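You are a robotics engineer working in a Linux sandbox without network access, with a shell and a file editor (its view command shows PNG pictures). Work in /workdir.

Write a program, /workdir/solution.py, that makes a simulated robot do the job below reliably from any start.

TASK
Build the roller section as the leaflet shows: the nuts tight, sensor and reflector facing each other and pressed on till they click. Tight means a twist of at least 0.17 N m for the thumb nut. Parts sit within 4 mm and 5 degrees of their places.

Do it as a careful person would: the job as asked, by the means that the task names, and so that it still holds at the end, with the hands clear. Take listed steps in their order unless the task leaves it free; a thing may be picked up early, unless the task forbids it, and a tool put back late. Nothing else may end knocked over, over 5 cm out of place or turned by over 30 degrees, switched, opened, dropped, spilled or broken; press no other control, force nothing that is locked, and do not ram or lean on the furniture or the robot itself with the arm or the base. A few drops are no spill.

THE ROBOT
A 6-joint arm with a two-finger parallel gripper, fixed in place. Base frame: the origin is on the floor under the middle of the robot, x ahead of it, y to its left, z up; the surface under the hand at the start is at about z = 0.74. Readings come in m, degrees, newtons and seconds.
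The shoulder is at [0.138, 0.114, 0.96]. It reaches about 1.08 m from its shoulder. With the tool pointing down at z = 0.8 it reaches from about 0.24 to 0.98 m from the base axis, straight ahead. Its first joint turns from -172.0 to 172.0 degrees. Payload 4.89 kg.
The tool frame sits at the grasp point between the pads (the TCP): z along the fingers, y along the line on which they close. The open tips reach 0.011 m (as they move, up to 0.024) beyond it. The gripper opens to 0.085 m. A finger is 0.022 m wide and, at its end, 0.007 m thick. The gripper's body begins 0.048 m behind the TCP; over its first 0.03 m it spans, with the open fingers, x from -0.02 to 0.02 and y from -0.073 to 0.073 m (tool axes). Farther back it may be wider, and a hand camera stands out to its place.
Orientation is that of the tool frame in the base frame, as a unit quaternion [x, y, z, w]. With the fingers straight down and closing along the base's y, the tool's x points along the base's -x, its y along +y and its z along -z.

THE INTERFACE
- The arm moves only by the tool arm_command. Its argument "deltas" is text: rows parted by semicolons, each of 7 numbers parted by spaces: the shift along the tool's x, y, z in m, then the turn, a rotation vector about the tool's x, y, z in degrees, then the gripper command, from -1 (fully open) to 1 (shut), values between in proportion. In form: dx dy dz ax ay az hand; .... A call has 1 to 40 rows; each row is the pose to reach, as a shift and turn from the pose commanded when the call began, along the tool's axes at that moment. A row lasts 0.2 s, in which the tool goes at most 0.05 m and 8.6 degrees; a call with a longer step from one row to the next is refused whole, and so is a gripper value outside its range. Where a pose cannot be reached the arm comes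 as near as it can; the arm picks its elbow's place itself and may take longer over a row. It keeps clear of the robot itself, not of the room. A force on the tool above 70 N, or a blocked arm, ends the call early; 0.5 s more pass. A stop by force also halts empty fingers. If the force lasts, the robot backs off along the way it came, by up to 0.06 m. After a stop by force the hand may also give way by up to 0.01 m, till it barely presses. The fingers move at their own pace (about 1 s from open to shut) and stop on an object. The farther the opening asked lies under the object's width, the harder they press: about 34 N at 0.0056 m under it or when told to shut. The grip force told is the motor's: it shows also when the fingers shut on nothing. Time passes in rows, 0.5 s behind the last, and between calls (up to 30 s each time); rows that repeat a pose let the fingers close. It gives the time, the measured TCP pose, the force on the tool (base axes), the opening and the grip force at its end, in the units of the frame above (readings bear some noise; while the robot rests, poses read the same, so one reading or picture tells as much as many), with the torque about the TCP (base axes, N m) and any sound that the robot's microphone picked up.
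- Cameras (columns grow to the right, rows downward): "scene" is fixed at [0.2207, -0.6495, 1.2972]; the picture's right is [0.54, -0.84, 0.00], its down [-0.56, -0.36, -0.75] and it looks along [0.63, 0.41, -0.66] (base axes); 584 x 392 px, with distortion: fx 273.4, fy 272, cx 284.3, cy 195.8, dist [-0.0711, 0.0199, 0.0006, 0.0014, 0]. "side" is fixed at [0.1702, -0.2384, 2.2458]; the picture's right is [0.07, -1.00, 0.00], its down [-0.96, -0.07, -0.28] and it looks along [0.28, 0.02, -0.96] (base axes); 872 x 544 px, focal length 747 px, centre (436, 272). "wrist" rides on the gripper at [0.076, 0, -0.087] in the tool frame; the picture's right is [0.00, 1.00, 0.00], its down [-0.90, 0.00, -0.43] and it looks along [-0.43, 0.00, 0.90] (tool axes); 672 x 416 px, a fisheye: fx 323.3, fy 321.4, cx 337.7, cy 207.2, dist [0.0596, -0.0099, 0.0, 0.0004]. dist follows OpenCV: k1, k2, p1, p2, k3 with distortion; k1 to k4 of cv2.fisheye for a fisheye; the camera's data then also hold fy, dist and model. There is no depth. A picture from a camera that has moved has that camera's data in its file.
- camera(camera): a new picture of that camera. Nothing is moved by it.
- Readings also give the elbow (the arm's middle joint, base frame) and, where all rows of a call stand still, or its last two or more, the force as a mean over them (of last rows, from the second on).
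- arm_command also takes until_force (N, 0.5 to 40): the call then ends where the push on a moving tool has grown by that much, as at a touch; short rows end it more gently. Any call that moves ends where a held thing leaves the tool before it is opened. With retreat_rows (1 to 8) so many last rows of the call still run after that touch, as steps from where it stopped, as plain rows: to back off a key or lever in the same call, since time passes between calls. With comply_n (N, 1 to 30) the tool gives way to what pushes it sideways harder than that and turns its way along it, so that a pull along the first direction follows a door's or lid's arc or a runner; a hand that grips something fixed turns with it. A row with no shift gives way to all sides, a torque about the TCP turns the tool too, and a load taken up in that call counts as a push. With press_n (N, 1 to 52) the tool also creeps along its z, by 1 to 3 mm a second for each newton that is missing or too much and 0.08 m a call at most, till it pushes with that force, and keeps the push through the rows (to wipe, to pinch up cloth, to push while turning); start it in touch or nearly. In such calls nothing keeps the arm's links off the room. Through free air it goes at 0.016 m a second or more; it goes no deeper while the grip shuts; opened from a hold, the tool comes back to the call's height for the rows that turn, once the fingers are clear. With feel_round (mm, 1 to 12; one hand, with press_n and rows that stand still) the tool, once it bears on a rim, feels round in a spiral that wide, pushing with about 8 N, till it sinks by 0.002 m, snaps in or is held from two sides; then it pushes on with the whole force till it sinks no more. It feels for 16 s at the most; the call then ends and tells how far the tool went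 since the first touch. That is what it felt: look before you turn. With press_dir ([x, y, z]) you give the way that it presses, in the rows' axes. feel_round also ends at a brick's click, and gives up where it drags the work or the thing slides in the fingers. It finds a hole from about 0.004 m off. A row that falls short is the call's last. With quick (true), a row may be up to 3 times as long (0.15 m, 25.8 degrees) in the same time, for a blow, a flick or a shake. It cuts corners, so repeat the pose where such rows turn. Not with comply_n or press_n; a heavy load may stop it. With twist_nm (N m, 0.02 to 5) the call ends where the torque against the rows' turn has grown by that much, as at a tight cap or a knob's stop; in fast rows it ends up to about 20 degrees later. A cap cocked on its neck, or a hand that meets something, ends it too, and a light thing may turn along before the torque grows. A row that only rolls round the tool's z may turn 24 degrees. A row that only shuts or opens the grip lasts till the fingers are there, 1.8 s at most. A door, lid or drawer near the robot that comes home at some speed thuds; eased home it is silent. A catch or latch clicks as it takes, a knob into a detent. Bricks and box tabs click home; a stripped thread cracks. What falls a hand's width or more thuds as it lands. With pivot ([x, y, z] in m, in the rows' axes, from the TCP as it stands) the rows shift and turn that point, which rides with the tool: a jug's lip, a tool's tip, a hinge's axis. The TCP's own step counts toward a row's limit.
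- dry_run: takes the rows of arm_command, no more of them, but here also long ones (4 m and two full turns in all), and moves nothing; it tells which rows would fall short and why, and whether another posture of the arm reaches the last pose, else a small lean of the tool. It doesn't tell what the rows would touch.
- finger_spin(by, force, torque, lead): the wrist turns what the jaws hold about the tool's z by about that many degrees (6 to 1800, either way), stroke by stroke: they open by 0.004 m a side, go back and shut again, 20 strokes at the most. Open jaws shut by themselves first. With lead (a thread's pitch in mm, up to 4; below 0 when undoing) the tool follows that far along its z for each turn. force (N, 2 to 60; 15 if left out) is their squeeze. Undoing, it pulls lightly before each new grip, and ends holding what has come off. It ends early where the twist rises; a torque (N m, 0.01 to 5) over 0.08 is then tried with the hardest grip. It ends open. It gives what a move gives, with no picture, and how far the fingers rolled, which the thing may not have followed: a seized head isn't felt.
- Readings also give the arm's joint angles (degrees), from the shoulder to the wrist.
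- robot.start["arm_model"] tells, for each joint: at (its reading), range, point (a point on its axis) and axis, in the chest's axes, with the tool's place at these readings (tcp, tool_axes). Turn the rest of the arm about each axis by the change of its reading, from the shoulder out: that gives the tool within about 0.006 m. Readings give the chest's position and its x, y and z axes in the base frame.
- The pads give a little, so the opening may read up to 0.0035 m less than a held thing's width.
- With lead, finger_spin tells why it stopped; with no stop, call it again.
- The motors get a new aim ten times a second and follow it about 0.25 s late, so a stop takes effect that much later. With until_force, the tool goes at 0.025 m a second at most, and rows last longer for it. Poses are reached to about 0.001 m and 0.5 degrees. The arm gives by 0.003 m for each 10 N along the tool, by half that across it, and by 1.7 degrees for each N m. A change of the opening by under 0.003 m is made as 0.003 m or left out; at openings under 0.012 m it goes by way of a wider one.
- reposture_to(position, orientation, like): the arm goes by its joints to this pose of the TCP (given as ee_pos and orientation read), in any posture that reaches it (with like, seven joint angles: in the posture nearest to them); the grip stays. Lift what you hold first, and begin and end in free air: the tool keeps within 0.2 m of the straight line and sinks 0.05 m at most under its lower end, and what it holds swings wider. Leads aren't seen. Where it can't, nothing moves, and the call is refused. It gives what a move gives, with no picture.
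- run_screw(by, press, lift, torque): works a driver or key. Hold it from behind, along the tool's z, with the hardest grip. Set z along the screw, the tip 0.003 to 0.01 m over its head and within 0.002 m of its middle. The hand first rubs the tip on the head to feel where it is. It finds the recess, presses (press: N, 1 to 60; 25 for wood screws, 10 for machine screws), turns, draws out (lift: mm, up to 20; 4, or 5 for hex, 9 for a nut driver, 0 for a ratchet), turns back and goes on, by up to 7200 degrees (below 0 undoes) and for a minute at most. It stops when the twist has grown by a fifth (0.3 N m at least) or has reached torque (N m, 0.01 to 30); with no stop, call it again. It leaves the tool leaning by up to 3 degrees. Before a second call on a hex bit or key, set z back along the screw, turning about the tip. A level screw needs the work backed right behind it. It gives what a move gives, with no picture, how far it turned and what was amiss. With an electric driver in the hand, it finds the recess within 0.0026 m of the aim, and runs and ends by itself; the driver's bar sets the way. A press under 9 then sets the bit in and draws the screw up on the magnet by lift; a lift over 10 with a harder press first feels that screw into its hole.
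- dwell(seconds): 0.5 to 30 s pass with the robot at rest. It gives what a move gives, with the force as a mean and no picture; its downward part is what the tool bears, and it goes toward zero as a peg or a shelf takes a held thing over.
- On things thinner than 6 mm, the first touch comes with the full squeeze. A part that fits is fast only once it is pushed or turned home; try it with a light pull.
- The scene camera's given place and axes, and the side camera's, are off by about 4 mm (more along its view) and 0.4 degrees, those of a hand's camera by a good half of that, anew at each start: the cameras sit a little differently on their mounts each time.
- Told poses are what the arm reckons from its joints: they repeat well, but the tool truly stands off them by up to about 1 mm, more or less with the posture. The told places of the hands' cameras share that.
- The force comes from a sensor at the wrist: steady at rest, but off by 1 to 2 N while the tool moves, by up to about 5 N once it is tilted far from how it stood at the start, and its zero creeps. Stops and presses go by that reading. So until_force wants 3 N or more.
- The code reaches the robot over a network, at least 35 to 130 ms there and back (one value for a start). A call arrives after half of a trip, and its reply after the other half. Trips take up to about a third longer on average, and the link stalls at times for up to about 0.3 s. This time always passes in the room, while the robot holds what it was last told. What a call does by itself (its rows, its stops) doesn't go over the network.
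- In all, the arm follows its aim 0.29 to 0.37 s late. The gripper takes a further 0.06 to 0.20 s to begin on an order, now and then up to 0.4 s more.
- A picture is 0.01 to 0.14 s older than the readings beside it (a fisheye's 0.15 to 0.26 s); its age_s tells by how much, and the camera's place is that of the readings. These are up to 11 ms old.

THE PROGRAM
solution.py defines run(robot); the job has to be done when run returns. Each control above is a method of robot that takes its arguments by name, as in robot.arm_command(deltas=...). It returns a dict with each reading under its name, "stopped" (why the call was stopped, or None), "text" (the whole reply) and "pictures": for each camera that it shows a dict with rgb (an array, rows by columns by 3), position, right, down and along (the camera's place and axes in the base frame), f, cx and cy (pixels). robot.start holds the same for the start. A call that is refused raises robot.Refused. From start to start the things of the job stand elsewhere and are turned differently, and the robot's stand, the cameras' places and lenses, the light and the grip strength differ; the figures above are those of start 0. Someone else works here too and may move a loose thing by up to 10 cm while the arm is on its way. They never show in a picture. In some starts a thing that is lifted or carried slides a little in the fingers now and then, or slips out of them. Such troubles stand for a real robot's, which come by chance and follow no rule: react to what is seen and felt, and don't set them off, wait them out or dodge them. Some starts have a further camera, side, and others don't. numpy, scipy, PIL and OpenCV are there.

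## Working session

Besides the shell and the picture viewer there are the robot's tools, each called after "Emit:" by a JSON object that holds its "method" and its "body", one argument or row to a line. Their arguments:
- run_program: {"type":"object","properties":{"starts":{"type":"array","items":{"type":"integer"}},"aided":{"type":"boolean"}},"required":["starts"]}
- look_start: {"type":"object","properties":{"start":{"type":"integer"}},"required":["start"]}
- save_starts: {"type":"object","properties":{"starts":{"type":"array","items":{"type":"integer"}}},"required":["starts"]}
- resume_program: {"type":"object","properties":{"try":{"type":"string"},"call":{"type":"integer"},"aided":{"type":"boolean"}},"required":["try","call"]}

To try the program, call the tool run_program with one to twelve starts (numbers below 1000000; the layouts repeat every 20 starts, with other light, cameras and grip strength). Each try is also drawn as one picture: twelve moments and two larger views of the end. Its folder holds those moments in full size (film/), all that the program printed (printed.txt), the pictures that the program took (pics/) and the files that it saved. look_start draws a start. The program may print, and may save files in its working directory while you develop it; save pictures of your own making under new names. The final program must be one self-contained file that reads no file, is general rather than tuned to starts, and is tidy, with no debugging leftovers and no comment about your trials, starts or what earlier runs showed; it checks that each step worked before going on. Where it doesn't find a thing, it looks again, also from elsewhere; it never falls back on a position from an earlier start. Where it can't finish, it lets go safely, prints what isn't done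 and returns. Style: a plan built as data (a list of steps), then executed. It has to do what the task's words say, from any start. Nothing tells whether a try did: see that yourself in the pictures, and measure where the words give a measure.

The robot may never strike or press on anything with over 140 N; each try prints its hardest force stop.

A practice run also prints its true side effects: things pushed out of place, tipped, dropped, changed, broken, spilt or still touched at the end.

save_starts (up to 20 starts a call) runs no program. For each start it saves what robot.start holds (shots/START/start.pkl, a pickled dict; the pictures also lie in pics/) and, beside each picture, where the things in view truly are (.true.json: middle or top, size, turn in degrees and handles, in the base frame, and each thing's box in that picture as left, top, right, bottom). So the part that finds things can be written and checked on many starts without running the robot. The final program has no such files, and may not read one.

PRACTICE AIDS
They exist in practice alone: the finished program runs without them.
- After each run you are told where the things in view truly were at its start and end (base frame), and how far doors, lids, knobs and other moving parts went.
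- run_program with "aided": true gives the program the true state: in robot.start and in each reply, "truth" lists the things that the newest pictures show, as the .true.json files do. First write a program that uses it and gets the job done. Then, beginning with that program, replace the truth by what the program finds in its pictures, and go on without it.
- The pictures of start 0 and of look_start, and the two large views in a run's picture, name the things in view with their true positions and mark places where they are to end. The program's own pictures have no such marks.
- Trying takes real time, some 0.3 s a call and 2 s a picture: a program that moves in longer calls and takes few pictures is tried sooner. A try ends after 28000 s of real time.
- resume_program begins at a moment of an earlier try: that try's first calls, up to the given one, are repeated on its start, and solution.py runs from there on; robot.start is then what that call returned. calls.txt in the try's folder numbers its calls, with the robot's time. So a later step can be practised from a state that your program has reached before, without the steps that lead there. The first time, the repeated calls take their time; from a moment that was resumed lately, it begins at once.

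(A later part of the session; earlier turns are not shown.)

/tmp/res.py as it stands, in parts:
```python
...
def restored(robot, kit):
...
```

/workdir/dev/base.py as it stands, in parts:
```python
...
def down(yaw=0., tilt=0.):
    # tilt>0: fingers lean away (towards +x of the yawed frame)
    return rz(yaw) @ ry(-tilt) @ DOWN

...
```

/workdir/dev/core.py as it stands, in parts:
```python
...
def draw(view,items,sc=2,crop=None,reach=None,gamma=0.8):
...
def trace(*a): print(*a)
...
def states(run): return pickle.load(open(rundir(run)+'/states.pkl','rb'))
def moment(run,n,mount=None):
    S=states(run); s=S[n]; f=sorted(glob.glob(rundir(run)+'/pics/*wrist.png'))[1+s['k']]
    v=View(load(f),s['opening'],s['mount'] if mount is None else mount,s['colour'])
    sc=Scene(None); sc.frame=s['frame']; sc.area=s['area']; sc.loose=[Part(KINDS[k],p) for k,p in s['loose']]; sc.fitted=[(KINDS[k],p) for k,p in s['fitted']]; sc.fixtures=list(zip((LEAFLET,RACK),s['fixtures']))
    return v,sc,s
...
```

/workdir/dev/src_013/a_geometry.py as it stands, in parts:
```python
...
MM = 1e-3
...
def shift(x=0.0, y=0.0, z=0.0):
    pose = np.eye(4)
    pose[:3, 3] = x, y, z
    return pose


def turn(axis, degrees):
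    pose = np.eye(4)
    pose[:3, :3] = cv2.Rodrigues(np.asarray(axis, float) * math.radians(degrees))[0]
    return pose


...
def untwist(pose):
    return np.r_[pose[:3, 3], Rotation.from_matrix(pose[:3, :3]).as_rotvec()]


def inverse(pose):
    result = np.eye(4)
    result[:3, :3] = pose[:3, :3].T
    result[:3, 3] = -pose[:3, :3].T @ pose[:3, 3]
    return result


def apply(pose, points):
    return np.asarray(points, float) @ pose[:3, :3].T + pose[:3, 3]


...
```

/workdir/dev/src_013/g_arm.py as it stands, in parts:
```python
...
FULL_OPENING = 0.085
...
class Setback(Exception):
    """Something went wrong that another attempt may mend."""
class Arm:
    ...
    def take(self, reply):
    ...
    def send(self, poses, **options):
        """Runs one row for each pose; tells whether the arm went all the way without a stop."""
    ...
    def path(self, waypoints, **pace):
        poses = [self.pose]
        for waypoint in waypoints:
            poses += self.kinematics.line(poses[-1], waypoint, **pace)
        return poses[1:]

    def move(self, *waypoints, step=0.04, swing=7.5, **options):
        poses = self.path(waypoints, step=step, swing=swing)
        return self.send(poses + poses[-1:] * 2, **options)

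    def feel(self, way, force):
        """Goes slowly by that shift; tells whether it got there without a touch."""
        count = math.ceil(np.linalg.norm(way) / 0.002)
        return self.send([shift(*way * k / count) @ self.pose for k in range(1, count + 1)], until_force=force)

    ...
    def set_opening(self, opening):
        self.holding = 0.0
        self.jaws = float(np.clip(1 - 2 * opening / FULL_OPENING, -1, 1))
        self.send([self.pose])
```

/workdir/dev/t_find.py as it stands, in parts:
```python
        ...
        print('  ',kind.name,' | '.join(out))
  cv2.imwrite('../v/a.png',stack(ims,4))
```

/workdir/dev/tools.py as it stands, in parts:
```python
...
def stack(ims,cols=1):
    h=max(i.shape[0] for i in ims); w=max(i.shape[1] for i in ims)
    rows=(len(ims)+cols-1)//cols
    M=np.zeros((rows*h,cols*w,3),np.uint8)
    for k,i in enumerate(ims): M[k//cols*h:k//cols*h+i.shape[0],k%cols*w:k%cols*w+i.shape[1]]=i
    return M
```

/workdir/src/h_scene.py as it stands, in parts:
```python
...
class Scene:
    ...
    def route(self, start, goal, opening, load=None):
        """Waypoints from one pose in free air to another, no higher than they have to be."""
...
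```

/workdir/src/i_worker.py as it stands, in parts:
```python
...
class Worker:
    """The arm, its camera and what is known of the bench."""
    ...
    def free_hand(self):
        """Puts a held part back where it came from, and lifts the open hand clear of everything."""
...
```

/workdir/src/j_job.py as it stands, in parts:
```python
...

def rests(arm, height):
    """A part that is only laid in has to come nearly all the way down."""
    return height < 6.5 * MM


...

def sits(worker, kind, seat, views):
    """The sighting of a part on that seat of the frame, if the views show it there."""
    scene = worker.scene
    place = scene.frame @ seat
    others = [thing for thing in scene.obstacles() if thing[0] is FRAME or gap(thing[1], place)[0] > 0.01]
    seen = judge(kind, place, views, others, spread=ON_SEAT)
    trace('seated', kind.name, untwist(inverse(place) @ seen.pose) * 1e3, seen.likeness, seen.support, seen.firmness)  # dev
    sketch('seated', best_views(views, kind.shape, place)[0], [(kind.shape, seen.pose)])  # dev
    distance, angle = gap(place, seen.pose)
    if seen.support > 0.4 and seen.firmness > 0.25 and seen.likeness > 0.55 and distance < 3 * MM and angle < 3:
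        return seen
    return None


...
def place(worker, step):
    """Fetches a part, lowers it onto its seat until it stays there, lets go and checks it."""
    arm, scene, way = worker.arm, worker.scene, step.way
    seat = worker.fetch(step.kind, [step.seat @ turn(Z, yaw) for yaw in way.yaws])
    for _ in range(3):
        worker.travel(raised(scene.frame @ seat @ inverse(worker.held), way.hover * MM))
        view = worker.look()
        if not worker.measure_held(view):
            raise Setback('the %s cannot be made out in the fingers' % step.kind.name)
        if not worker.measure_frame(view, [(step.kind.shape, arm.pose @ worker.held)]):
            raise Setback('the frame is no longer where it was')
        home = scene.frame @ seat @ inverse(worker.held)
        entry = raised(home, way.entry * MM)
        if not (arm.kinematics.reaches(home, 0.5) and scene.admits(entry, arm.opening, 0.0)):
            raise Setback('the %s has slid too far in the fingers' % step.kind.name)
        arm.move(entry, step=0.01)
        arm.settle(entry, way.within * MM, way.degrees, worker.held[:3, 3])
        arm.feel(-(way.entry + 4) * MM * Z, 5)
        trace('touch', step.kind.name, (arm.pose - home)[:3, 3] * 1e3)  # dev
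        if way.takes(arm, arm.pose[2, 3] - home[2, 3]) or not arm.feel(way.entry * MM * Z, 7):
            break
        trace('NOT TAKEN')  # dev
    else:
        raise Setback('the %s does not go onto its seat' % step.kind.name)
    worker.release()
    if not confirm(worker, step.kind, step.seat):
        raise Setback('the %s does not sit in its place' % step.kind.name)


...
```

View /workdir/runs/017_start3/film.png

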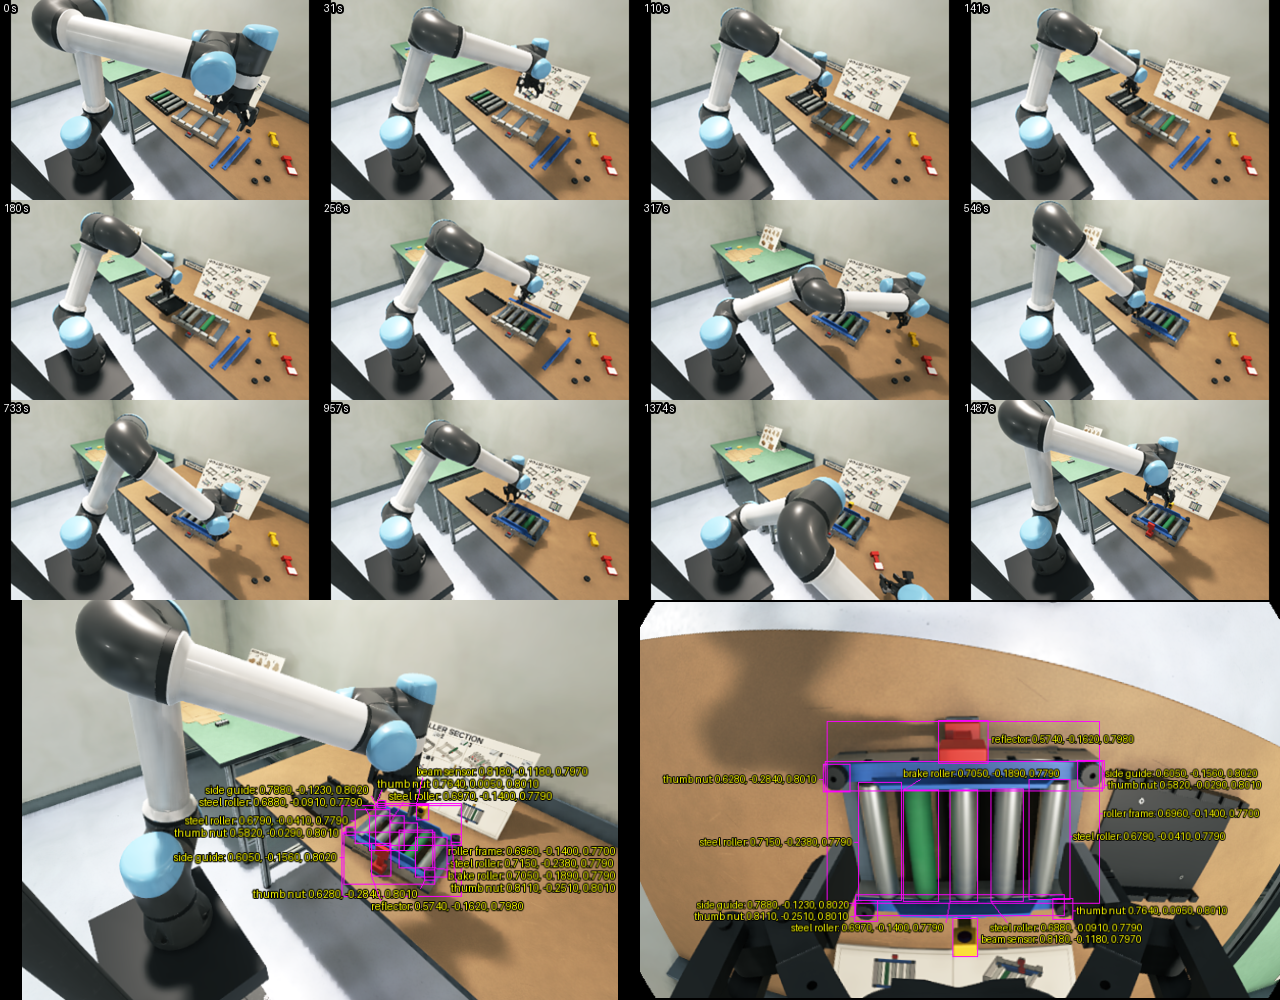

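```bash
cd /workdir; sed -n '/^18[3-9]/p;/^19[0-9]/p;/^20[0-9]/p;/^21[0-9]/p;/^26[0-9]/p;/^27[0-5]/p' runs/017_start6/trace.txt | cut -c1-200 | grep -v finger_spin; grep -B3 -A6 "held reflector.*0\.2[0-9]* 0\.[12]" runs/017*/trace.txt | cut -c1-220
```

```text
183    >  {'until_force': 9} t 579.3 [0.5459, -0.646, 0.8061] F (-0.1 -0.5 0.4) T (0.09 0.01 0.01) o 0.0248 ()
185 held thumb nut [-0.3014 0.7014 -0.0302 0.1204 0.448 -0] 0.659 0.631 [-0.3014 0.7014 -0.0302 0.1204 0.448 -0] 0.659 0.631 
185 frame [0.37 1.75 0.23 -0.95 -0.04 0.48] 0.738 0.627
188    >  {'until_force': 5} t 592.0 [0.4669, -0.0721, 0.8251] F (0.7 -0.7 -1.8) T (-0.01 0.06 0.02) o 0.0248 (stopped in row 5 (touch))
188 touch thumb nut [0.0502 -0.1747 -0.252]
189    >  {'until_force': 5} t 593.3 [0.4669, -0.0724, 0.8297] F (0.2 -0.6 0.3) T (0.08 0.05 0) o 0.0248 ()
190    >  {'press_n': 8, 'feel_round': 4} t 600.0 [0.466, -0.0727, 0.825] F (0.3 0.1 1.1) T (-0.04 0.08 0.02) o 0.0248 (the tool went since the first touch: [-0.0008, -0.0004, 0.0] stopped in row 2: i
191    >  {'press_n': 1} t 601.6 [0.4662, -0.0726, 0.825] F (-1.4 -1.7 0.3) T (-0.08 0.12 0.01) o 0.0248 ()
192    >  {'until_force': 5} t 602.9 [0.4665, -0.0727, 0.8291] F (0.1 -0.3 0.9) T (0.05 0.04 0) o 0.0248 ()
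193    >  {'until_force': 7} t 604.5 [0.4661, -0.0728, 0.8356] F (0.3 -0.2 0.6) T (0.04 0.08 0) o 0.0248 ()
193 NOT TAKEN
195 held thumb nut [0.062 0.1758 0.0654 0.221 1.287 0.0001] 0.646 0.537 [0.062 0.1758 0.0654 0.221 1.287 0.0001] 0.646 0.537 
195 frame [-1.2 -0.77 0.23 -0.82 -0 3.72] 0.745 0.535
199    >  {'until_force': 5} t 613.9 [0.4657, -0.0729, 0.825] F (0.3 -0.6 -2) T (0.02 -0.02 0.03) o 0.0248 (stopped in row 6 (touch))
199 touch thumb nut [0.0866 -0.0575 -0.6503]
200    >  {'until_force': 5} t 615.1 [0.4657, -0.0727, 0.8293] F (0 -0.1 0.2) T (0.02 0.02 0.02) o 0.0248 ()
201    >  {'press_n': 8, 'feel_round': 4} t 621.5 [0.4635, -0.0738, 0.8248] F (-0.5 -0.2 1.3) T (-0.03 0.05 0.02) o 0.0248 (the tool went since the first touch: [-0.0024, -0.001, 0.0] stopped in row 2
202    >  {'press_n': 1} t 623.1 [0.4636, -0.0739, 0.8248] F (-2 -1.2 0.5) T (0 0.11 0.02) o 0.0248 ()
203    >  {'until_force': 5} t 624.3 [0.4637, -0.0741, 0.829] F (0.1 -0.1 0) T (0.03 0.05 0.01) o 0.0248 ()
204    >  {'until_force': 7} t 626.0 [0.4635, -0.0739, 0.836] F (0.4 -0.2 0.5) T (0.04 0.08 0) o 0.0248 ()
204 NOT TAKEN
206 held thumb nut [0.2677 0.1469 0.0054 0.0835 0.1896 -0.0001] 0.698 0.564 [0.2677 0.1469 0.0054 0.0835 0.1896 -0.0001] 0.698 0.564 
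206 frame [-3.09 -1.28 0.05 -0.38 -0.16 10.74] 0.741 0.576
212    >  {'until_force': 5} t 637.6 [0.4628, -0.0747, 0.8248] F (0.2 -0.8 1.5) T (0.03 0.03 0) o 0.0248 (stopped in row 6 (touch))
212 touch thumb nut [0.1113 -0.344 -0.9091]
213    >  {'until_force': 5} t 638.7 [0.4628, -0.0747, 0.825] F (0.3 -0.5 0.9) T (0.08 0.05 0.02) o 0.0248 (stopped in row 2 (touch))
216 frame [-0.32 -0.43 -0.05 0.03 -0.14 2.04] 0.776 0.663
216 seated thumb nut [0.06 -0.18 0.51 -1.56 -5.65 0] 0.767 0.629 0.613
216 STEP tightening nut 2
218 frame [-0.1026 -0.1019 0.005 -0.173 -0.0561 -0.1368] 0.761 0.564
218 on stud [0.05 0.13 6.24] 0.793 0.652
261 held thumb nut [-1.244 0.8609 -0.2046 0.1637 -0.6034 0] 0.704 0.616 [-1.244 0.8609 -0.2046 0.1637 -0.6034 0] 0.704 0.616 
261 frame [0.2027 0.0542 0.0101 0.0672 -0.0154 -0.4411] 0.74 0.641
263    >  {'until_force': 5} t 899.4 [0.6834, -0.3039, 0.8247] F (0.1 -1 -1.4) T (0.06 -0.02 0.07) o 0.0244 (stopped in row 6 (touch))
263 touch thumb nut [0.2757 -0.202 -0.5805]
264    >  {'until_force': 5} t 900.6 [0.6831, -0.3033, 0.8294] F (0.2 -0.6 0.7) T (0.1 0.07 0.01) o 0.0244 ()
265    >  {'press_n': 8, 'feel_round': 4} t 908.8 [0.6838, -0.3035, 0.8245] F (1.4 -0.6 0.4) T (0.11 0.04 0.04) o 0.0244 (the tool went since the first touch: [0.0005, -0.0002, 0.0] stopped in row 2: 
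266    >  {'press_n': 1} t 910.4 [0.6838, -0.3035, 0.8245] F (0.7 0.1 2.6) T (0.09 0.06 0.05) o 0.0244 ()
267    >  {'until_force': 5} t 911.6 [0.6838, -0.3034, 0.8279] F (-0.2 -0.2 0.3) T (0.04 0.01 0.03) o 0.0244 ()
268    >  {'until_force': 7} t 913.3 [0.6836, -0.3035, 0.8351] F (0.7 -0.3 -0.1) T (0.07 0.15 0.03) o 0.0244 ()
268 NOT TAKEN
270 held thumb nut [0.1023 -0.0813 -0.0372 -0.0715 -0.1073 -0.0001] 0.704 0.6 [0.1023 -0.0813 -0.0372 -0.0715 -0.1073 -0.0001] 0.704 0.6 
270 frame [0.53 0.46 -0.14 -0.07 -0.12 3.14] 0.742 0.685
runs/017_start3/trace.txt-387 between reflector [0.2092 -0.0662 0.0294] 0.193 0.992 0.616 0.577
runs/017_start3/trace.txt-388 shut 0.0204
runs/017_start3/trace.txt-389    >  {'until_force': 9} t 1352.0 [0.8359, -0.5818, 0.8292] F (0.9 -1.4 -0.5) T (0.16 0.13 -0.03) o 0.0204 ()
runs/017_start3/trace.txt:391 held reflector [-0.51 1.15 0.23 -0.61 -2.19 -0.73] 0.231 0.2 [-0.51 1.15 0.23 -0.61 -2.19 -0.73] 0.231 0.2 
runs/017_start3/trace.txt-393    >  {'until_force': 4} t 1362.4 [0.6471, -0.3976, 0.7903] F (1.1 -1.8 -0.2) T (0.24 0.12 0.03) o 0.02 (stopped in row 17 (touch))
runs/017_start3/trace.txt-393 put down [0.2231 0.5923 1.448]
runs/017_start3/trace.txt-397 judged reflector [-0.0075 0.4595 -0.1758] 0.979 0.634 0.574
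runs/017_start3/trace.txt-397 grip reflector 60 0 0.0395 [0.6028 -0.4657 0.7626]
runs/017_start3/trace.txt-402    >  {'until_force': 8} t 1381.8 [0.6028, -0.4657, 0.7627] F (1.8 -2.7 -0.5) T (0.22 0.06 0.4) o 0.0544 ()
runs/017_start3/trace.txt-403 between reflector [0.2582 0.1158 -0.2165] 0.0681 0.988 0.697 0.645
runs/017_start3/trace.txt-404 shut 0.04
runs/017_start3/trace.txt-405    >  {'until_force': 9} t 1386.5 [0.6032, -0.4664, 0.8036] F (1.7 -3.1 -1.3) T (0.28 0.05 0.42) o 0.04 ()
runs/017_start3/trace.txt:407 held reflector [0.28 0.18 -0.42 -2.05 -2.28 2.37] 0.789 0.762 [0.28 0.18 -0.42 -2.05 -2.28 2.37] 0.789 0.762 
runs/017_start3/trace.txt-409    >  {'until_force': 4} t 1397.6 [0.646, -0.4141, 0.8338] F (1.4 -0.2 -0.5) T (-0.07 0.25 -0.08) o 0.04 (stopped in row 18 (touch))
runs/017_start3/trace.txt-409 put down [0.0171 0.0833 -0.0454]
runs/017_start3/trace.txt-413 judged reflector [0.8211 1.041 -0.0115] 0.995 0.741 0.72
runs/017_start3/trace.txt-413 grip reflector 0.00346 0 0.0395 [0.6358 -0.4265 0.8235]
runs/017_start3/trace.txt-416    >  {'until_force': 8} t 1416.3 [0.6356, -0.4266, 0.8236] F (1.2 -1 0.5) T (0.11 0.18 0) o 0.0548 ()
runs/017_start3/trace.txt-417 between reflector [0.177 0.0299 0.0096] 0.399 0.998 0.772 0.753
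--
runs/017_start6/trace.txt-392 between reflector [-0.2641 -0.2917 -0.1493] 0.123 0.997 0.775 0.738
runs/017_start6/trace.txt-393 shut 0.04
runs/017_start6/trace.txt-394    >  {'until_force': 9} t 1508.4 [0.4751, -0.5926, 0.8635] F (0.2 -0.3 0.6) T (0.07 0.08 0) o 0.04 ()
runs/017_start6/trace.txt:396 held reflector [0.28 0.28 -0.34 -2.43 -6.16 0.55] 0.699 0.678 [0.28 0.28 -0.34 -2.43 -6.16 0.55] 0.699 0.678 
runs/017_start6/trace.txt-396 frame [0.3611 -0.2604 0.1504 -0.3032 0.1634 0.0958] 0.775 0.784
runs/017_start6/trace.txt-403    >  {'until_force': 5} t 1527.6 [0.596, -0.0671, 0.8366] F (0.2 -0.8 1.9) T (0.12 0.12 0.03) o 0.04 (stopped in row 11 (touch))
runs/017_start6/trace.txt-403 touch reflector [0.4092 0.1564 1.209]
runs/017_start6/trace.txt-404    >  {'press_n': 22, 'feel_round': 3} t 1545.0 [0.5938, -0.0674, 0.8365] F (1.1 1.4 8.4) T (0.29 0.12 -0.11) o 0.04 (the tool went since the first touch: [-0.0023, -0.0003, -0.0002])
runs/017_start6/trace.txt-405    >  {'press_n': 24} t 1548.3 [0.5945, -0.0672, 0.8352] F (-2.7 3.2 25.2) T (0.32 0.37 -0.27) o 0.04 (heard: snap)
runs/017_start6/trace.txt-405 pressed [-0.81 2.62 21.93] snap
```

```bash
cd /workdir; sed -n '186,190p' runs/017_start6/calls.txt | cut -c1-150; cat > dev/e7.py <<'E'
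def _run(robot):
    w = restored(robot, []); arm = w.arm
    axis = shift(*w.held[:3, 3])
    def spin(deg, **o):
        base = arm.pose
        arm.send([base @ axis @ turn(Z, deg * k / 6) @ inverse(axis) for k in (1, 2, 3, 4, 5, 6, 6)], **o)
        trace('spun', deg, arm.force, arm.reply['ft_torque'], arm.pose[:3, 3])
    spin(45)
    trace('caught', not arm.feel(0.004 * Z, 5))
    for deg in (0, 0, 0, 0, 45, 0):
        arm.feel(-0.008 * Z, 5)
        if deg: spin(deg)
        trace('caught', not arm.feel(0.004 * Z, 5))
E
dev/mkres 017_start6 188 dev/e7.py
```

```text
186 588.9 s arm_command
187 590.3 s arm_command
188 592.0 s arm_command
189 593.3 s arm_command
190 600.0 s arm_command
```

Emit:
{"method": "resume_program", "body": {
  "try": "017_start6",
  "call": 188
}}

```text
start 6: the program ran to its end; ended at 613 s after 15 calls; force stops 0; side effects: rs nut0 is still touched; picture: runs/018_start6/film.png
truly, at the start (base frame, m): roller frame middle [0.576, -0.188, 0.77], turned 169.0 degrees; steel roller middle [0.58, 0.214, 0.764], turned -90.0 degrees; steel roller middle [0.58, 0.064, 0.764], turned -90.0 degrees; steel roller middle [0.58, 0.016, 0.764], turned -90.0 degrees; brake roller middle [0.58, 0.164, 0.764], turned -90.0 degrees; steel roller middle [0.58, 0.114, 0.764], turned -90.0 degrees; side guide middle [0.571, -0.413, 0.755], turned -1.0 degrees; side guide middle [0.562, -0.497, 0.755], turned 5.0 degrees; thumb nut middle [0.545, -0.647, 0.748], turned -40.0 degrees; thumb nut middle [0.567, -0.699, 0.748], turned -142.0 degrees; thumb nut middle [0.826, -0.568, 0.748], turned 49.0 degrees; thumb nut middle [0.76, -0.554, 0.748], turned 129.0 degrees; beam sensor middle [0.593, -0.565, 0.754], turned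 -85.0 degrees; reflector middle [0.462, -0.611, 0.751], turned 118.0 degrees; leaflet middle [0.903, -0.208, 0.873], turned -85.0 degrees
truly, at the end (base frame, m): roller frame middle [0.576, -0.188, 0.77], turned 169.0 degrees; steel roller middle [0.478, -0.169, 0.779], turned 169.0 degrees; steel roller middle [0.625, -0.199, 0.779], turned 169.0 degrees; steel roller middle [0.674, -0.208, 0.779], turned 169.0 degrees; brake roller middle [0.527, -0.179, 0.779], turned 169.0 degrees; steel roller middle [0.576, -0.189, 0.779], turned 169.0 degrees; side guide middle [0.558, -0.28, 0.802], turned 169.0 degrees; side guide middle [0.594, -0.097, 0.802], turned -11.0 degrees; thumb nut middle [0.467, -0.072, 0.807], turned -111.0 degrees; thumb nut middle [0.567, -0.699, 0.748], turned -142.0 degrees; thumb nut middle [0.826, -0.568, 0.748], turned 49.0 degrees; thumb nut middle [0.722, -0.123, 0.801], turned 64.0 degrees; beam sensor middle [0.593, -0.565, 0.754], turned -85.0 degrees; reflector middle [0.462, -0.611, 0.751], turned 118.0 degrees; leaflet middle [0.903, -0.208, 0.873], turned -85.0 degrees
```

```bash
cd /workdir; cut -c1-170 runs/018*/trace.txt
```

```text
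189 spun 45 [0.1 0.1 -2.9] (-0.01 0.04 0.04) [0.4669 -0.0724 0.825]
190    >  {'until_force': 5} t 595.5 [0.4669, -0.0724, 0.825] F (-0.7 0.3 -0.6) T (0 0.05 0.02) o 0.0248 (stopped in row 2 (touch))
190 caught True
191    >  {'until_force': 5} t 596.8 [0.4668, -0.0724, 0.825] F (-0.2 0.2 0.7) T (0 0 0.02) o 0.0248 (stopped in row 3 (touch))
192    >  {'until_force': 5} t 598.1 [0.4669, -0.0724, 0.825] F (-0.5 0.1 -0.1) T (0.01 0.02 0.01) o 0.0248 (stopped in row 2 (touch))
192 caught True
193    >  {'until_force': 5} t 599.4 [0.4668, -0.0724, 0.825] F (0.2 0 0.9) T (0.01 0.03 0.02) o 0.0248 (stopped in row 3 (touch))
194    >  {'until_force': 5} t 600.6 [0.4669, -0.0724, 0.825] F (-0.4 -0.2 -0.4) T (0.03 0.03 0.01) o 0.0248 (stopped in row 2 (touch))
194 caught True
195    >  {'until_force': 5} t 601.8 [0.4669, -0.0724, 0.825] F (0.1 0.1 0.8) T (0 0.03 0.01) o 0.0248 (stopped in row 3 (touch))
196    >  {'until_force': 5} t 603.0 [0.4669, -0.0724, 0.825] F (-0.7 0 0) T (0.02 0.01 0.01) o 0.0248 (stopped in row 2 (touch))
196 caught True
197    >  {'until_force': 5} t 604.2 [0.4669, -0.0724, 0.825] F (0.1 -0.1 0.7) T (0.02 0.03 0.01) o 0.0248 (stopped in row 3 (touch))
198    >  {'until_force': 5} t 605.4 [0.4669, -0.0724, 0.825] F (-0.3 0.1 -0.2) T (0.01 0.05 0) o 0.0248 (stopped in row 2 (touch))
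198 caught True
199    >  {'until_force': 5} t 606.7 [0.4669, -0.0724, 0.825] F (-0.1 0.1 0.8) T (0.01 0.02 0.01) o 0.0248 (stopped in row 3 (touch))
200 spun 45 [0.1 -0.6 0.7] (0.08 0.02 0.04) [0.4669 -0.0724 0.8248]
201    >  {'until_force': 5} t 610.1 [0.4669, -0.0724, 0.8248] F (-0.6 -0.2 0) T (0.05 0.02 0.03) o 0.0248 (stopped in row 2 (touch))
201 caught True
202    >  {'until_force': 5} t 611.4 [0.4669, -0.0724, 0.8248] F (-0.1 -0.4 1) T (0.07 0.01 0.04) o 0.0248 (stopped in row 3 (touch))
203    >  {'until_force': 5} t 612.7 [0.4669, -0.0724, 0.8248] F (-0.4 -0.5 -0.2) T (0.08 0 0.03) o 0.0248 (stopped in row 2 (touch))
203 caught True
```

```bash
cd /workdir; python3 - <<'E'
p='src/j_job.py'; s=open(p).read()
a=s.index('def rests('); b=s.index('def sits(')
s=s[:a]+'''def rests(arm, part, height):
    """A part that is only laid in has to come nearly all the way down."""
    return height < 6.5 * MM


def catches(arm, part, height):
    """A nut is given a first turn and has to hold against a light pull; if not, it is felt onto its stud."""
    def holds():
        axis = shift(*apply(arm.pose, part[:3, 3]))
        arm.move(axis @ turn(Z, -40) @ inverse(axis) @ arm.pose)
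        return not arm.feel(0.004 * Z, 5)

    if holds():
        return True
    arm.send([arm.pose] * 2, press_n=8, feel_round=4)
    arm.send([arm.pose] * 4, press_n=1)
    return holds()


def clicks(arm, part, height):
    """A post is pressed on until it clicks; if it doesn't, it is felt onto its peg and pressed harder."""
    arm.sounds = ''
    for rows, options in ((12, dict(press_n=22)), (2, dict(press_n=26, feel_round=3)), (12, dict(press_n=32))):
        if 'snap' not in arm.sounds:
            arm.send([arm.pose] * rows, **options)
    trace('pressed', arm.force, arm.sounds)  # dev
    arm.send([arm.pose] * 8, press_n=2)
    return 'snap' in arm.sounds


'''+s[b:]
s=s.replace("way.takes(arm, arm.pose[2, 3] - home[2, 3])","way.takes(arm, worker.held, arm.pose[2, 3] - home[2, 3])")
open(p,'w').write(s)
E
for f in runs/01[2367]*/trace.txt; do grep -B3 "SETBACK the part slipped" $f | grep -v "SETBACK\|^--" | cut -c1-150 | sed "s/F (.*) o/ o/; s/^/$(echo $f | cut -d/ -f2) /"; done
```

```text
013_start10 163 between side guide [-0.0276 -0.2598 -0.0139] 0.00319 0.994 0.842 0.679
013_start10 164 shut 0.0047
013_start10 166    >  {} t 327.6 [0.722, -0.2579, 0.8729]  o 0 (stopped in row 7: the held thing left the tool; the commanded p
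013_start11  44 between steel roller [0.1298 0.0235 0.1056] 0.0563 0.817 0.4 0.386
013_start11  45 shut 0.0296
013_start11  46    >  {} t 110.1 [0.6789, 0.0666, 0.8171]  o 0 (stopped in row 7: the held thing left the tool; the commanded pose
013_start5  28 between brake roller [0.0869 -0.1236 -0.0066] 0.0118 0.994 0.581 0.512
013_start5  29 shut 0.0296
013_start5  30    >  {} t 80.2 [0.6306, 0.2649, 0.8155]  o 0 (stopped in row 7: the held thing left the tool; the commanded 
016_start10 279 shut 0.03
016_start10 280    >  {'until_force': 9} t 586.2 [0.6233, -0.4975, 0.8066]  o 0.03 ()
016_start10 281    >  {} t 588.9 [0.6315, -0.4776, 0.8362]  o 0 (stopped in row 8: the held thing left the tool; the commanded pos
016_start11 217 shut 0.0248
016_start11 218    >  {'until_force': 9} t 463.2 [0.5302, -0.5838, 0.8062]  o 0.0248 ()
016_start11 219    >  {} t 465.4 [0.5613, -0.5079, 0.8668]  o 0 (stopped in row 7: the held thing left the tool; the commanded
016_start5  58 between steel roller [0.1671 0.1374 -0.0474] 0.036 0.814 0.748 0.691
016_start5  59 shut 0.0296
016_start5  60    >  {'until_force': 9} t 155.0 [0.6303, 0.1644, 0.8089]  o 0 (stopped in row 7: the held thing left the tool; t
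016_start5 102 between steel roller [0.3212 -0.3791 -0.0583] 0.0441 0.809 0.7 0.626
016_start5 103 shut 0.0296
016_start5 104    >  {'until_force': 9} t 269.0 [0.6306, 0.215, 0.8057]  o 0 (stopped in row 6: the held thing left the tool
016_start5 202 shut 0.024
016_start5 203    >  {'until_force': 9} t 497.4 [0.7272, -0.4605, 0.8067]  o 0.024 ()
016_start5 204    >  {} t 499.8 [0.749, -0.3629, 0.8673]  o 0 (heard: thud stopped in row 8: the held thing left the tool; th
```

```bash
cd /workdir; cat > dev/drop.py <<'E'
def tighten(worker, step):
    pass
RETRIES = 4
_travel = Worker.travel
_D = {'todo': None}
def _drop_travel(self, goal):
    if _D['todo'] is None:
        rng = _D['rng'] = np.random.default_rng(int(abs(self.scene.kinematics.base[:2]).sum() * 1e6) + SEED)
        _D['todo'] = {'brake roller': [0] if rng.random() < .4 else [], 'steel roller': [int(rng.integers(4))], 'side guide': [int(rng.integers(2))], 'thumb nut': sorted(rng.choice(5, 2, replace=False)), 'sensor': [int(rng.integers(2))], 'reflector': [int(rng.integers(2))]}
        _D['n'] = dict.fromkeys(_D['todo'], 0); _D['last'] = None
    if self.part and self.grip is not _D['last']:
        _D['last'] = self.grip; name = self.part.kind.name; k = _D['n'][name]; _D['n'][name] += 1
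        if k in _D['todo'][name]:
            wp = self.scene.route(self.arm.pose, goal, self.arm.opening, apply(self.held, self.part.kind.shape.hull))
            poses = self.arm.path(wp, step=0.025, swing=5.0); n = min(len(poses), int(_D['rng'].integers(2, 9)))
            poses = poses[:n + 2]; o = self.arm.pose
            g = 1 - 2 * (self.arm.opening + 0.012) / FULL_OPENING
            rows = '; '.join(' '.join('%.5f' % v for v in (*s[:3], *np.degrees(s[3:]), 1 if i < n - 1 else g)) for i, s in enumerate(untwist(inverse(o) @ p) for p in poses))
            self.arm.holding = 0.0
            try: self.arm.take(self.robot.arm_command(deltas=rows))
            except Setback: pass
            self.arm.set_opening(0)
            trace('DROPPED', name, self.arm.pose[:3, 3], self.arm.opening)
            raise Setback('DROPPED ' + name)
    _travel(self, goal)
Worker.travel = _drop_travel
_carry = carry_out
def carry_out(worker, step):
    if not _carry(worker, step): print('GAVE UP', step.name); worker.free_hand()
    return True
SEED = 1
E
dev/mk dev/drop.py
```

```text
(no output)
```

Emit:
{"method": "run_program", "body": {
  "starts": [0,2,9,13],
  "aided": true
}}

```text
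start 0: the program ran to its end; ended at 1601 s after 687 calls; force stops 0; side effects: rs mirror on the floor; picture: runs/019_start0/film.png
truly, at the start (base frame, m): roller frame middle [0.565, -0.156, 0.77], turned -92.0 degrees; steel roller middle [0.58, 0.264, 0.764], turned -90.0 degrees; steel roller middle [0.58, 0.114, 0.764], turned -90.0 degrees; steel roller middle [0.58, 0.066, 0.764], turned -90.0 degrees; brake roller middle [0.58, 0.214, 0.764], turned -90.0 degrees; steel roller middle [0.58, 0.164, 0.764], turned -90.0 degrees; side guide middle [0.577, -0.389, 0.755], turned 174.0 degrees; side guide middle [0.707, -0.493, 0.755], turned 171.0 degrees; thumb nut middle [0.567, -0.562, 0.748], turned -151.0 degrees; thumb nut middle [0.502, -0.625, 0.748], turned 27.0 degrees; thumb nut middle [0.776, -0.244, 0.748], turned -84.0 degrees; thumb nut middle [0.675, -0.616, 0.748], turned 6.0 degrees; beam sensor middle [0.833, -0.613, 0.754], turned 148.0 degrees; reflector middle [0.467, -0.505, 0.751], turned -134.0 degrees
truly, at the end (base frame, m): roller frame middle [0.563, -0.158, 0.77], turned -92.0 degrees; steel roller middle [0.578, 0.191, 0.772], turned -90.0 degrees; steel roller middle [0.565, -0.108, 0.779], turned -92.0 degrees; steel roller middle [0.567, -0.058, 0.779], turned -92.0 degrees; brake roller middle [0.562, -0.208, 0.779], turned -92.0 degrees; steel roller middle [0.564, -0.158, 0.779], turned -92.0 degrees; side guide middle [0.656, -0.161, 0.802], turned -92.0 degrees; side guide middle [0.471, -0.155, 0.802], turned 88.0 degrees; thumb nut middle [0.466, -0.285, 0.807], turned 168.0 degrees; thumb nut middle [0.652, -0.291, 0.807], turned 15.0 degrees; thumb nut middle [0.474, -0.025, 0.807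], turned -128.0 degrees; thumb nut middle [0.538, -0.402, 0.753], turned -82.0 degrees; beam sensor middle [0.687, -0.162, 0.797], turned -92.0 degrees; reflector middle [0.517, -0.571, 0.011], turned 172.0 degrees
steel roller 4: DROPPED steel roller
steel roller 4: there is no steel roller in sight
steel roller 4: the steel roller is no longer where it was
steel roller 4: the steel roller is no longer where it was
steel roller 4: the hand cannot get at the steel roller
GAVE UP steel roller 4
side guide 1: DROPPED side guide
thumb nut 3: the part slipped out of the fingers
thumb nut 3: DROPPED thumb nut
thumb nut 3: DROPPED thumb nut
thumb nut 3: the thumb nut does not go onto its seat
thumb nut 3: the thumb nut is no longer where it was
GAVE UP thumb nut 3
sensor: DROPPED sensor
reflector: DROPPED reflector
reflector: there is no reflector in sight
reflector: there is no reflector in sight
reflector: there is no reflector in sight
reflector: there is no reflector in sight
GAVE UP reflector
The roller section is built.

start 2: the program ran to its end; ended at 1673 s after 704 calls; force stops 0; side effects: none; picture: runs/019_start2/film.png
truly, at the start (base frame, m): roller frame middle [0.712, -0.041, 0.77], turned -180.0 degrees; steel roller middle [0.68, 0.364, 0.764], turned -90.0 degrees; steel roller middle [0.68, 0.214, 0.764], turned -90.0 degrees; steel roller middle [0.68, 0.166, 0.764], turned -90.0 degrees; brake roller middle [0.68, 0.314, 0.764], turned -90.0 degrees; steel roller middle [0.68, 0.264, 0.764], turned -90.0 degrees; side guide middle [0.734, -0.215, 0.755], turned -2.0 degrees; side guide middle [0.771, -0.287, 0.755], turned 2.0 degrees; thumb nut middle [0.705, -0.522, 0.748], turned 41.0 degrees; thumb nut middle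 [0.609, -0.33, 0.748], turned 1.0 degrees; thumb nut middle [0.704, -0.402, 0.748], turned 130.0 degrees; thumb nut middle [0.856, -0.564, 0.748], turned -67.0 degrees; beam sensor middle [0.834, -0.436, 0.754], turned 103.0 degrees; reflector middle [0.623, -0.489, 0.751], turned 87.0 degrees
truly, at the end (base frame, m): roller frame middle [0.711, -0.041, 0.77], turned -180.0 degrees; steel roller middle [0.711, -0.041, 0.779], turned -180.0 degrees; steel roller middle [0.812, -0.042, 0.779], turned -180.0 degrees; steel roller middle [0.611, -0.041, 0.779], turned 0.0 degrees; brake roller middle [0.662, -0.042, 0.779], turned -180.0 degrees; steel roller middle [0.761, -0.041, 0.779], turned -180.0 degrees; side guide middle [0.711, -0.134, 0.802], turned -180.0 degrees; side guide middle [0.711, 0.052, 0.802], turned 0.0 degrees; thumb nut middle [0.841, -0.134, 0.807], turned 31.0 degrees; thumb nut middle [0.581, 0.052, 0.807], turned 15.0 degrees; thumb nut middle [0.841, 0.052, 0.807], turned 121.0 degrees; thumb nut middle [0.581, -0.134, 0.807], turned -62.0 degrees; beam sensor middle [0.711, -0.165, 0.797], turned -180.0 degrees; reflector middle [0.711, 0.083, 0.798], turned -180.0 degrees; leaflet middle [1.048, 0.023, 0.873], turned -83.0 degrees
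brake roller: DROPPED brake roller
steel roller 1: DROPPED steel roller
steel roller 4: there is no steel roller in sight
steel roller 4: the steel roller is no longer where it was
steel roller 4: the hand cannot get at the steel roller
steel roller 4: the steel roller is no longer where it was
side guide 1: DROPPED side guide
thumb nut 1: DROPPED thumb nut
thumb nut 4: DROPPED thumb nut
thumb nut 4: the thumb nut has been moved
sensor: DROPPED sensor
reflector: DROPPED reflector
The roller section is built.

start 9: the program ran to its end; ended at 1530 s after 684 calls; force stops 0; side effects: rs mirror on the floor; picture: runs/019_start9/film.png
truly, at the start (base frame, m): roller frame middle [0.596, -0.039, 0.77], turned -175.0 degrees; steel roller middle [0.53, 0.364, 0.764], turned -90.0 degrees; steel roller middle [0.53, 0.214, 0.764], turned -90.0 degrees; steel roller middle [0.53, 0.166, 0.764], turned -90.0 degrees; brake roller middle [0.53, 0.314, 0.764], turned -90.0 degrees; steel roller middle [0.53, 0.264, 0.764], turned -90.0 degrees; side guide middle [0.544, -0.252, 0.755], turned 0.0 degrees; side guide middle [0.527, -0.303, 0.755], turned 2.0 degrees; thumb nut middle [0.498, -0.472, 0.748], turned -25.0 degrees; thumb nut middle [0.368, -0.155, 0.748], turned 156.0 degrees; thumb nut middle [0.395, -0.543, 0.748], turned 116.0 degrees; thumb nut middle [0.434, -0.417, 0.748], turned -33.0 degrees; beam sensor middle [0.534, -0.401, 0.754], turned 107.0 degrees; reflector middle [0.346, -0.418, 0.751], turned -40.0 degrees
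truly, at the end (base frame, m): roller frame middle [0.595, -0.039, 0.77], turned -175.0 degrees; steel roller middle [0.533, 0.285, 0.768], turned -109.0 degrees; steel roller middle [0.644, -0.035, 0.779], turned -175.0 degrees; steel roller middle [0.694, -0.031, 0.779], turned -175.0 degrees; brake roller middle [0.545, -0.044, 0.779], turned -175.0 degrees; steel roller middle [0.595, -0.04, 0.779], turned -175.0 degrees; side guide middle [0.603, -0.132, 0.802], turned -175.0 degrees; side guide middle [0.587, 0.054, 0.802], turned 5.0 degrees; thumb nut middle [0.732, -0.121, 0.807], turned -158.0 degrees; thumb nut middle [0.716, 0.065, 0.807], turned 146.0 degrees; thumb nut middle [0.473, -0.144, 0.807], turned 113.0 degrees; thumb nut middle [0.457, 0.042, 0.807], turned -37.0 degrees; beam sensor middle [0.606, -0.163, 0.797], turned -175.0 degrees; reflector middle [0.318, -0.541, 0.02], turned 137.0 degrees; leaflet middle [0.898, -0.077, 0.873], turned -84.0 degrees
steel roller 4: DROPPED steel roller
steel roller 4: the steel roller is no longer where it was
steel roller 4: there is no steel roller in sight
steel roller 4: there is no steel roller in sight
steel roller 4: the fingers did not shut squarely on the steel roller
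GAVE UP steel roller 4
side guide 1: DROPPED side guide
thumb nut 3: DROPPED thumb nut
thumb nut 3: DROPPED thumb nut
sensor: DROPPED sensor
sensor: the part slipped out of the fingers
reflector: DROPPED reflector
reflector: there is no reflector in sight
reflector: there is no reflector in sight
reflector: there is no reflector in sight
reflector: there is no reflector in sight
GAVE UP reflector
The roller section is built.

start 13: the program ran to its end; ended at 2020 s after 924 calls; force stops 0; side effects: rs nut0 on the floor; picture: runs/019_start13/film.png
truly, at the start (base frame, m): roller frame middle [0.676, -0.093, 0.77], turned -80.0 degrees; steel roller middle [0.68, 0.314, 0.764], turned -90.0 degrees; steel roller middle [0.68, 0.164, 0.764], turned -90.0 degrees; steel roller middle [0.68, 0.116, 0.764], turned -90.0 degrees; brake roller middle [0.68, 0.264, 0.764], turned -90.0 degrees; steel roller middle [0.68, 0.214, 0.764], turned -90.0 degrees; side guide middle [0.643, -0.305, 0.755], turned -6.0 degrees; side guide middle [0.717, -0.392, 0.755], turned -3.0 degrees; thumb nut middle [0.657, -0.458, 0.748], turned -170.0 degrees; thumb nut middle [0.897, -0.508, 0.748], turned 30.0 degrees; thumb nut middle [0.846, -0.598, 0.748], turned 151.0 degrees; thumb nut middle [0.638, -0.552, 0.748], turned -117.0 degrees; beam sensor middle [0.573, -0.594, 0.754], turned -12.0 degrees; reflector middle [0.776, -0.494, 0.751], turned 15.0 degrees
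truly, at the end (base frame, m): roller frame middle [0.676, -0.092, 0.77], turned -80.0 degrees; steel roller middle [0.676, -0.093, 0.779], turned -80.0 degrees; steel roller middle [0.668, -0.043, 0.779], turned -80.0 degrees; steel roller middle [0.659, 0.006, 0.779], turned -80.0 degrees; brake roller middle [0.685, -0.141, 0.779], turned -80.0 degrees; steel roller middle [0.693, -0.191, 0.779], turned -80.0 degrees; side guide middle [0.768, -0.077, 0.802], turned -80.0 degrees; side guide middle [0.584, -0.108, 0.802], turned 100.0 degrees; thumb nut middle [0.385, -0.144, 0.013], turned -132.0 degrees; thumb nut middle [0.606, -0.236, 0.807], turned 8.0 degrees; thumb nut middle [0.745, 0.052, 0.807], turned 150.0 degrees; thumb nut middle [0.562, 0.02, 0.807], turned -116.0 degrees; beam sensor middle [0.798, -0.071, 0.797], turned -80.0 degrees; reflector middle [0.553, -0.113, 0.798], turned -80.0 degrees
steel roller 3: DROPPED steel roller
steel roller 3: the steel roller is no longer where it was
steel roller 3: the steel roller does not sit in its place
steel roller 4: there is no steel roller in sight
steel roller 4: there is no steel roller in sight
steel roller 4: the steel roller is no longer where it was
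side guide 2: DROPPED side guide
thumb nut 1: the part slipped out of the fingers
thumb nut 2: DROPPED thumb nut
thumb nut 2: DROPPED thumb nut
thumb nut 3: the hand cannot get at the thumb nut
thumb nut 3: the hand cannot get at the thumb nut
thumb nut 4: there is no thumb nut in sight
thumb nut 4: there is no thumb nut in sight
thumb nut 4: there is no thumb nut in sight
thumb nut 4: there is no thumb nut in sight
thumb nut 4: the hand cannot get at the thumb nut
GAVE UP thumb nut 4
sensor: DROPPED sensor
reflector: the reflector is no longer where it was
reflector: DROPPED reflector
The roller section is built.
```

```bash
cd /workdir; for s in 0 9; do sed -n '/DROPPED steel/,/STEP side guide 1/p' runs/019_start$s/trace.txt | grep -v "STEP\|frame again\|sightings [^s]\|sightings s[ie]" | cut -c1-270; done
```

```text
100 DROPPED steel roller [0.5753 0.1164 0.8564] 0
100 SETBACK DROPPED steel roller
120 sightings steel roller ()
120 sightings steel roller (([0.3657 0.1583 0.7442] 1 0.8 0.39 0.22) ([0.6592 0.1245 0.7699] 0.9 0.81 0.37 0.32) ([0.5776 0.1833 0.776] 1 0.77 0.4 0.37))
120 SETBACK there is no steel roller in sight
140 sightings steel roller (([0.5783 -0.0712 0.755] 1 0.8 0.77 0.18))
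140 sightings steel roller (([0.5783 -0.0712 0.755] 1 0.8 0.77 0.18) ([0.8812 -0.1294 0.7565] 0.9 0.91 0.62 0.31) ([0.8985 -0.0554 0.7526] 0.9 0.87 0.65 0.07))
142 judged steel roller [-0.6201 0.1165 0.0033] 0.68 0.242 0.0477
142 SETBACK the steel roller is no longer where it was
145 frame [-0.041 -0.6269 -0.2762 0.1673 -0.2927 0.0516] 0.799 0.777
145 seated steel roller [-2.17 1.77 0.24 0.67 -0 1.57] 0.223 0.367 0.374
153 seated steel roller [-1.85 0.92 -3.41 -7.51 -0 13.06] 0.224 0.204 0.201
171 sightings steel roller ()
171 sightings steel roller (([0.5687 -0.1728 0.755] 1 0.99 0.59 0.17) ([0.566 -0.0296 0.755] 1 0.87 0.53 0.33) ([0.5637 -0.2852 0.7548] 1 0.89 0.51 0.4))
173 judged steel roller [-0.1897 0.7593 -0.0191] 0.799 0.207 0.155
173 SETBACK the steel roller is no longer where it was
193 sightings steel roller (([0.5752 -0.286 0.7547] 1 0.82 0.64 0.16) ([0.5847 -0.0717 0.755] 1 0.74 0.66 0.21))
193 SETBACK the hand cannot get at the steel roller
110 DROPPED steel roller [0.5181 0.2189 0.8552] 0
110 SETBACK DROPPED steel roller
130 sightings steel roller ()
130 sightings steel roller (([0.5284 0.2755 0.7758] 1 0.77 0.58 0.42) ([0.4502 0.2288 0.771] 0.9 0.84 0.37 0.26) ([0.533 0.2817 0.7669] 0.8 0.79 0.38 0.37))
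132 judged steel roller [0.4782 0.1329 -0.0155] 0.756 0.266 0.243
132 SETBACK the steel roller is no longer where it was
152 sightings steel roller ()
152 sightings steel roller (([0.4599 0.2755 0.7645] 0.9 0.83 0.37 0.19) ([0.3223 0.4834 0.7547] 1 0.83 0.36 0.02) ([0.5316 0.2807 0.7706] 1 0.77 0.38 0.38))
152 SETBACK there is no steel roller in sight
172 sightings steel roller ()
172 sightings steel roller (([0.6522 -0.0339 0.755] 1 0.94 0.4 0.39) ([0.7272 -0.0511 0.7802] 0.9 0.91 0.36 0.3) ([0.6378 -0.0508 0.7992] 0.9 0.79 0.48 0.27))
172 SETBACK there is no steel roller in sight
192 sightings steel roller ()
192 sightings steel roller (([0.8258 -0.2132 0.767] 0.9 0.93 0.55 0.29) ([0.825 -0.2128 0.7712] 0.9 0.93 0.46 0.25) ([0.8095 -0.0677 0.7755] 0.9 0.89 0.46 0.21))
194 judged steel roller [-0.6695 0.5406 -0.0049] 0.752 0.41 0.282
194 grip steel roller 31.2 0 0.03 [0.6004 -0.144 0.822]
205    >  {'until_force': 8} t 521.0 [0.601, -0.1436, 0.8219] F (-0.9 1.1 0.9) T (-0.18 -0.11 -0.01) o 0.0383 ()
206 between steel roller [-1.021 0.6773 -0.0219] 0.24 0.748 0.329 0.175
207 shut 0
207 SETBACK the fingers did not shut squarely on the steel roller
```

```bash
cd /workdir/dev; cat > t_show.py <<'E'
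from core import *
# t_show run:n[:crop]... raw pictures of moments
ims=[]
for a in sys.argv[2:]:
    run,n=a.split(':'); S=states(run); n=min(k for k in S if k>=int(n)); v,sc,s=moment(run,n)
    im=draw(v,[],sc=1); cv2.putText(im,'%s %d'%(run,n),(5,15),0,.5,(255,0,255),1); ims.append(im)
cv2.imwrite('../v/a.png',stack(ims,int(sys.argv[1])))
E
python3 t_show.py 2 019_start0:103 019_start0:106 019_start9:113 019_start9:116 019_start9:132 019_start9:160
```

```text
(no output)
```

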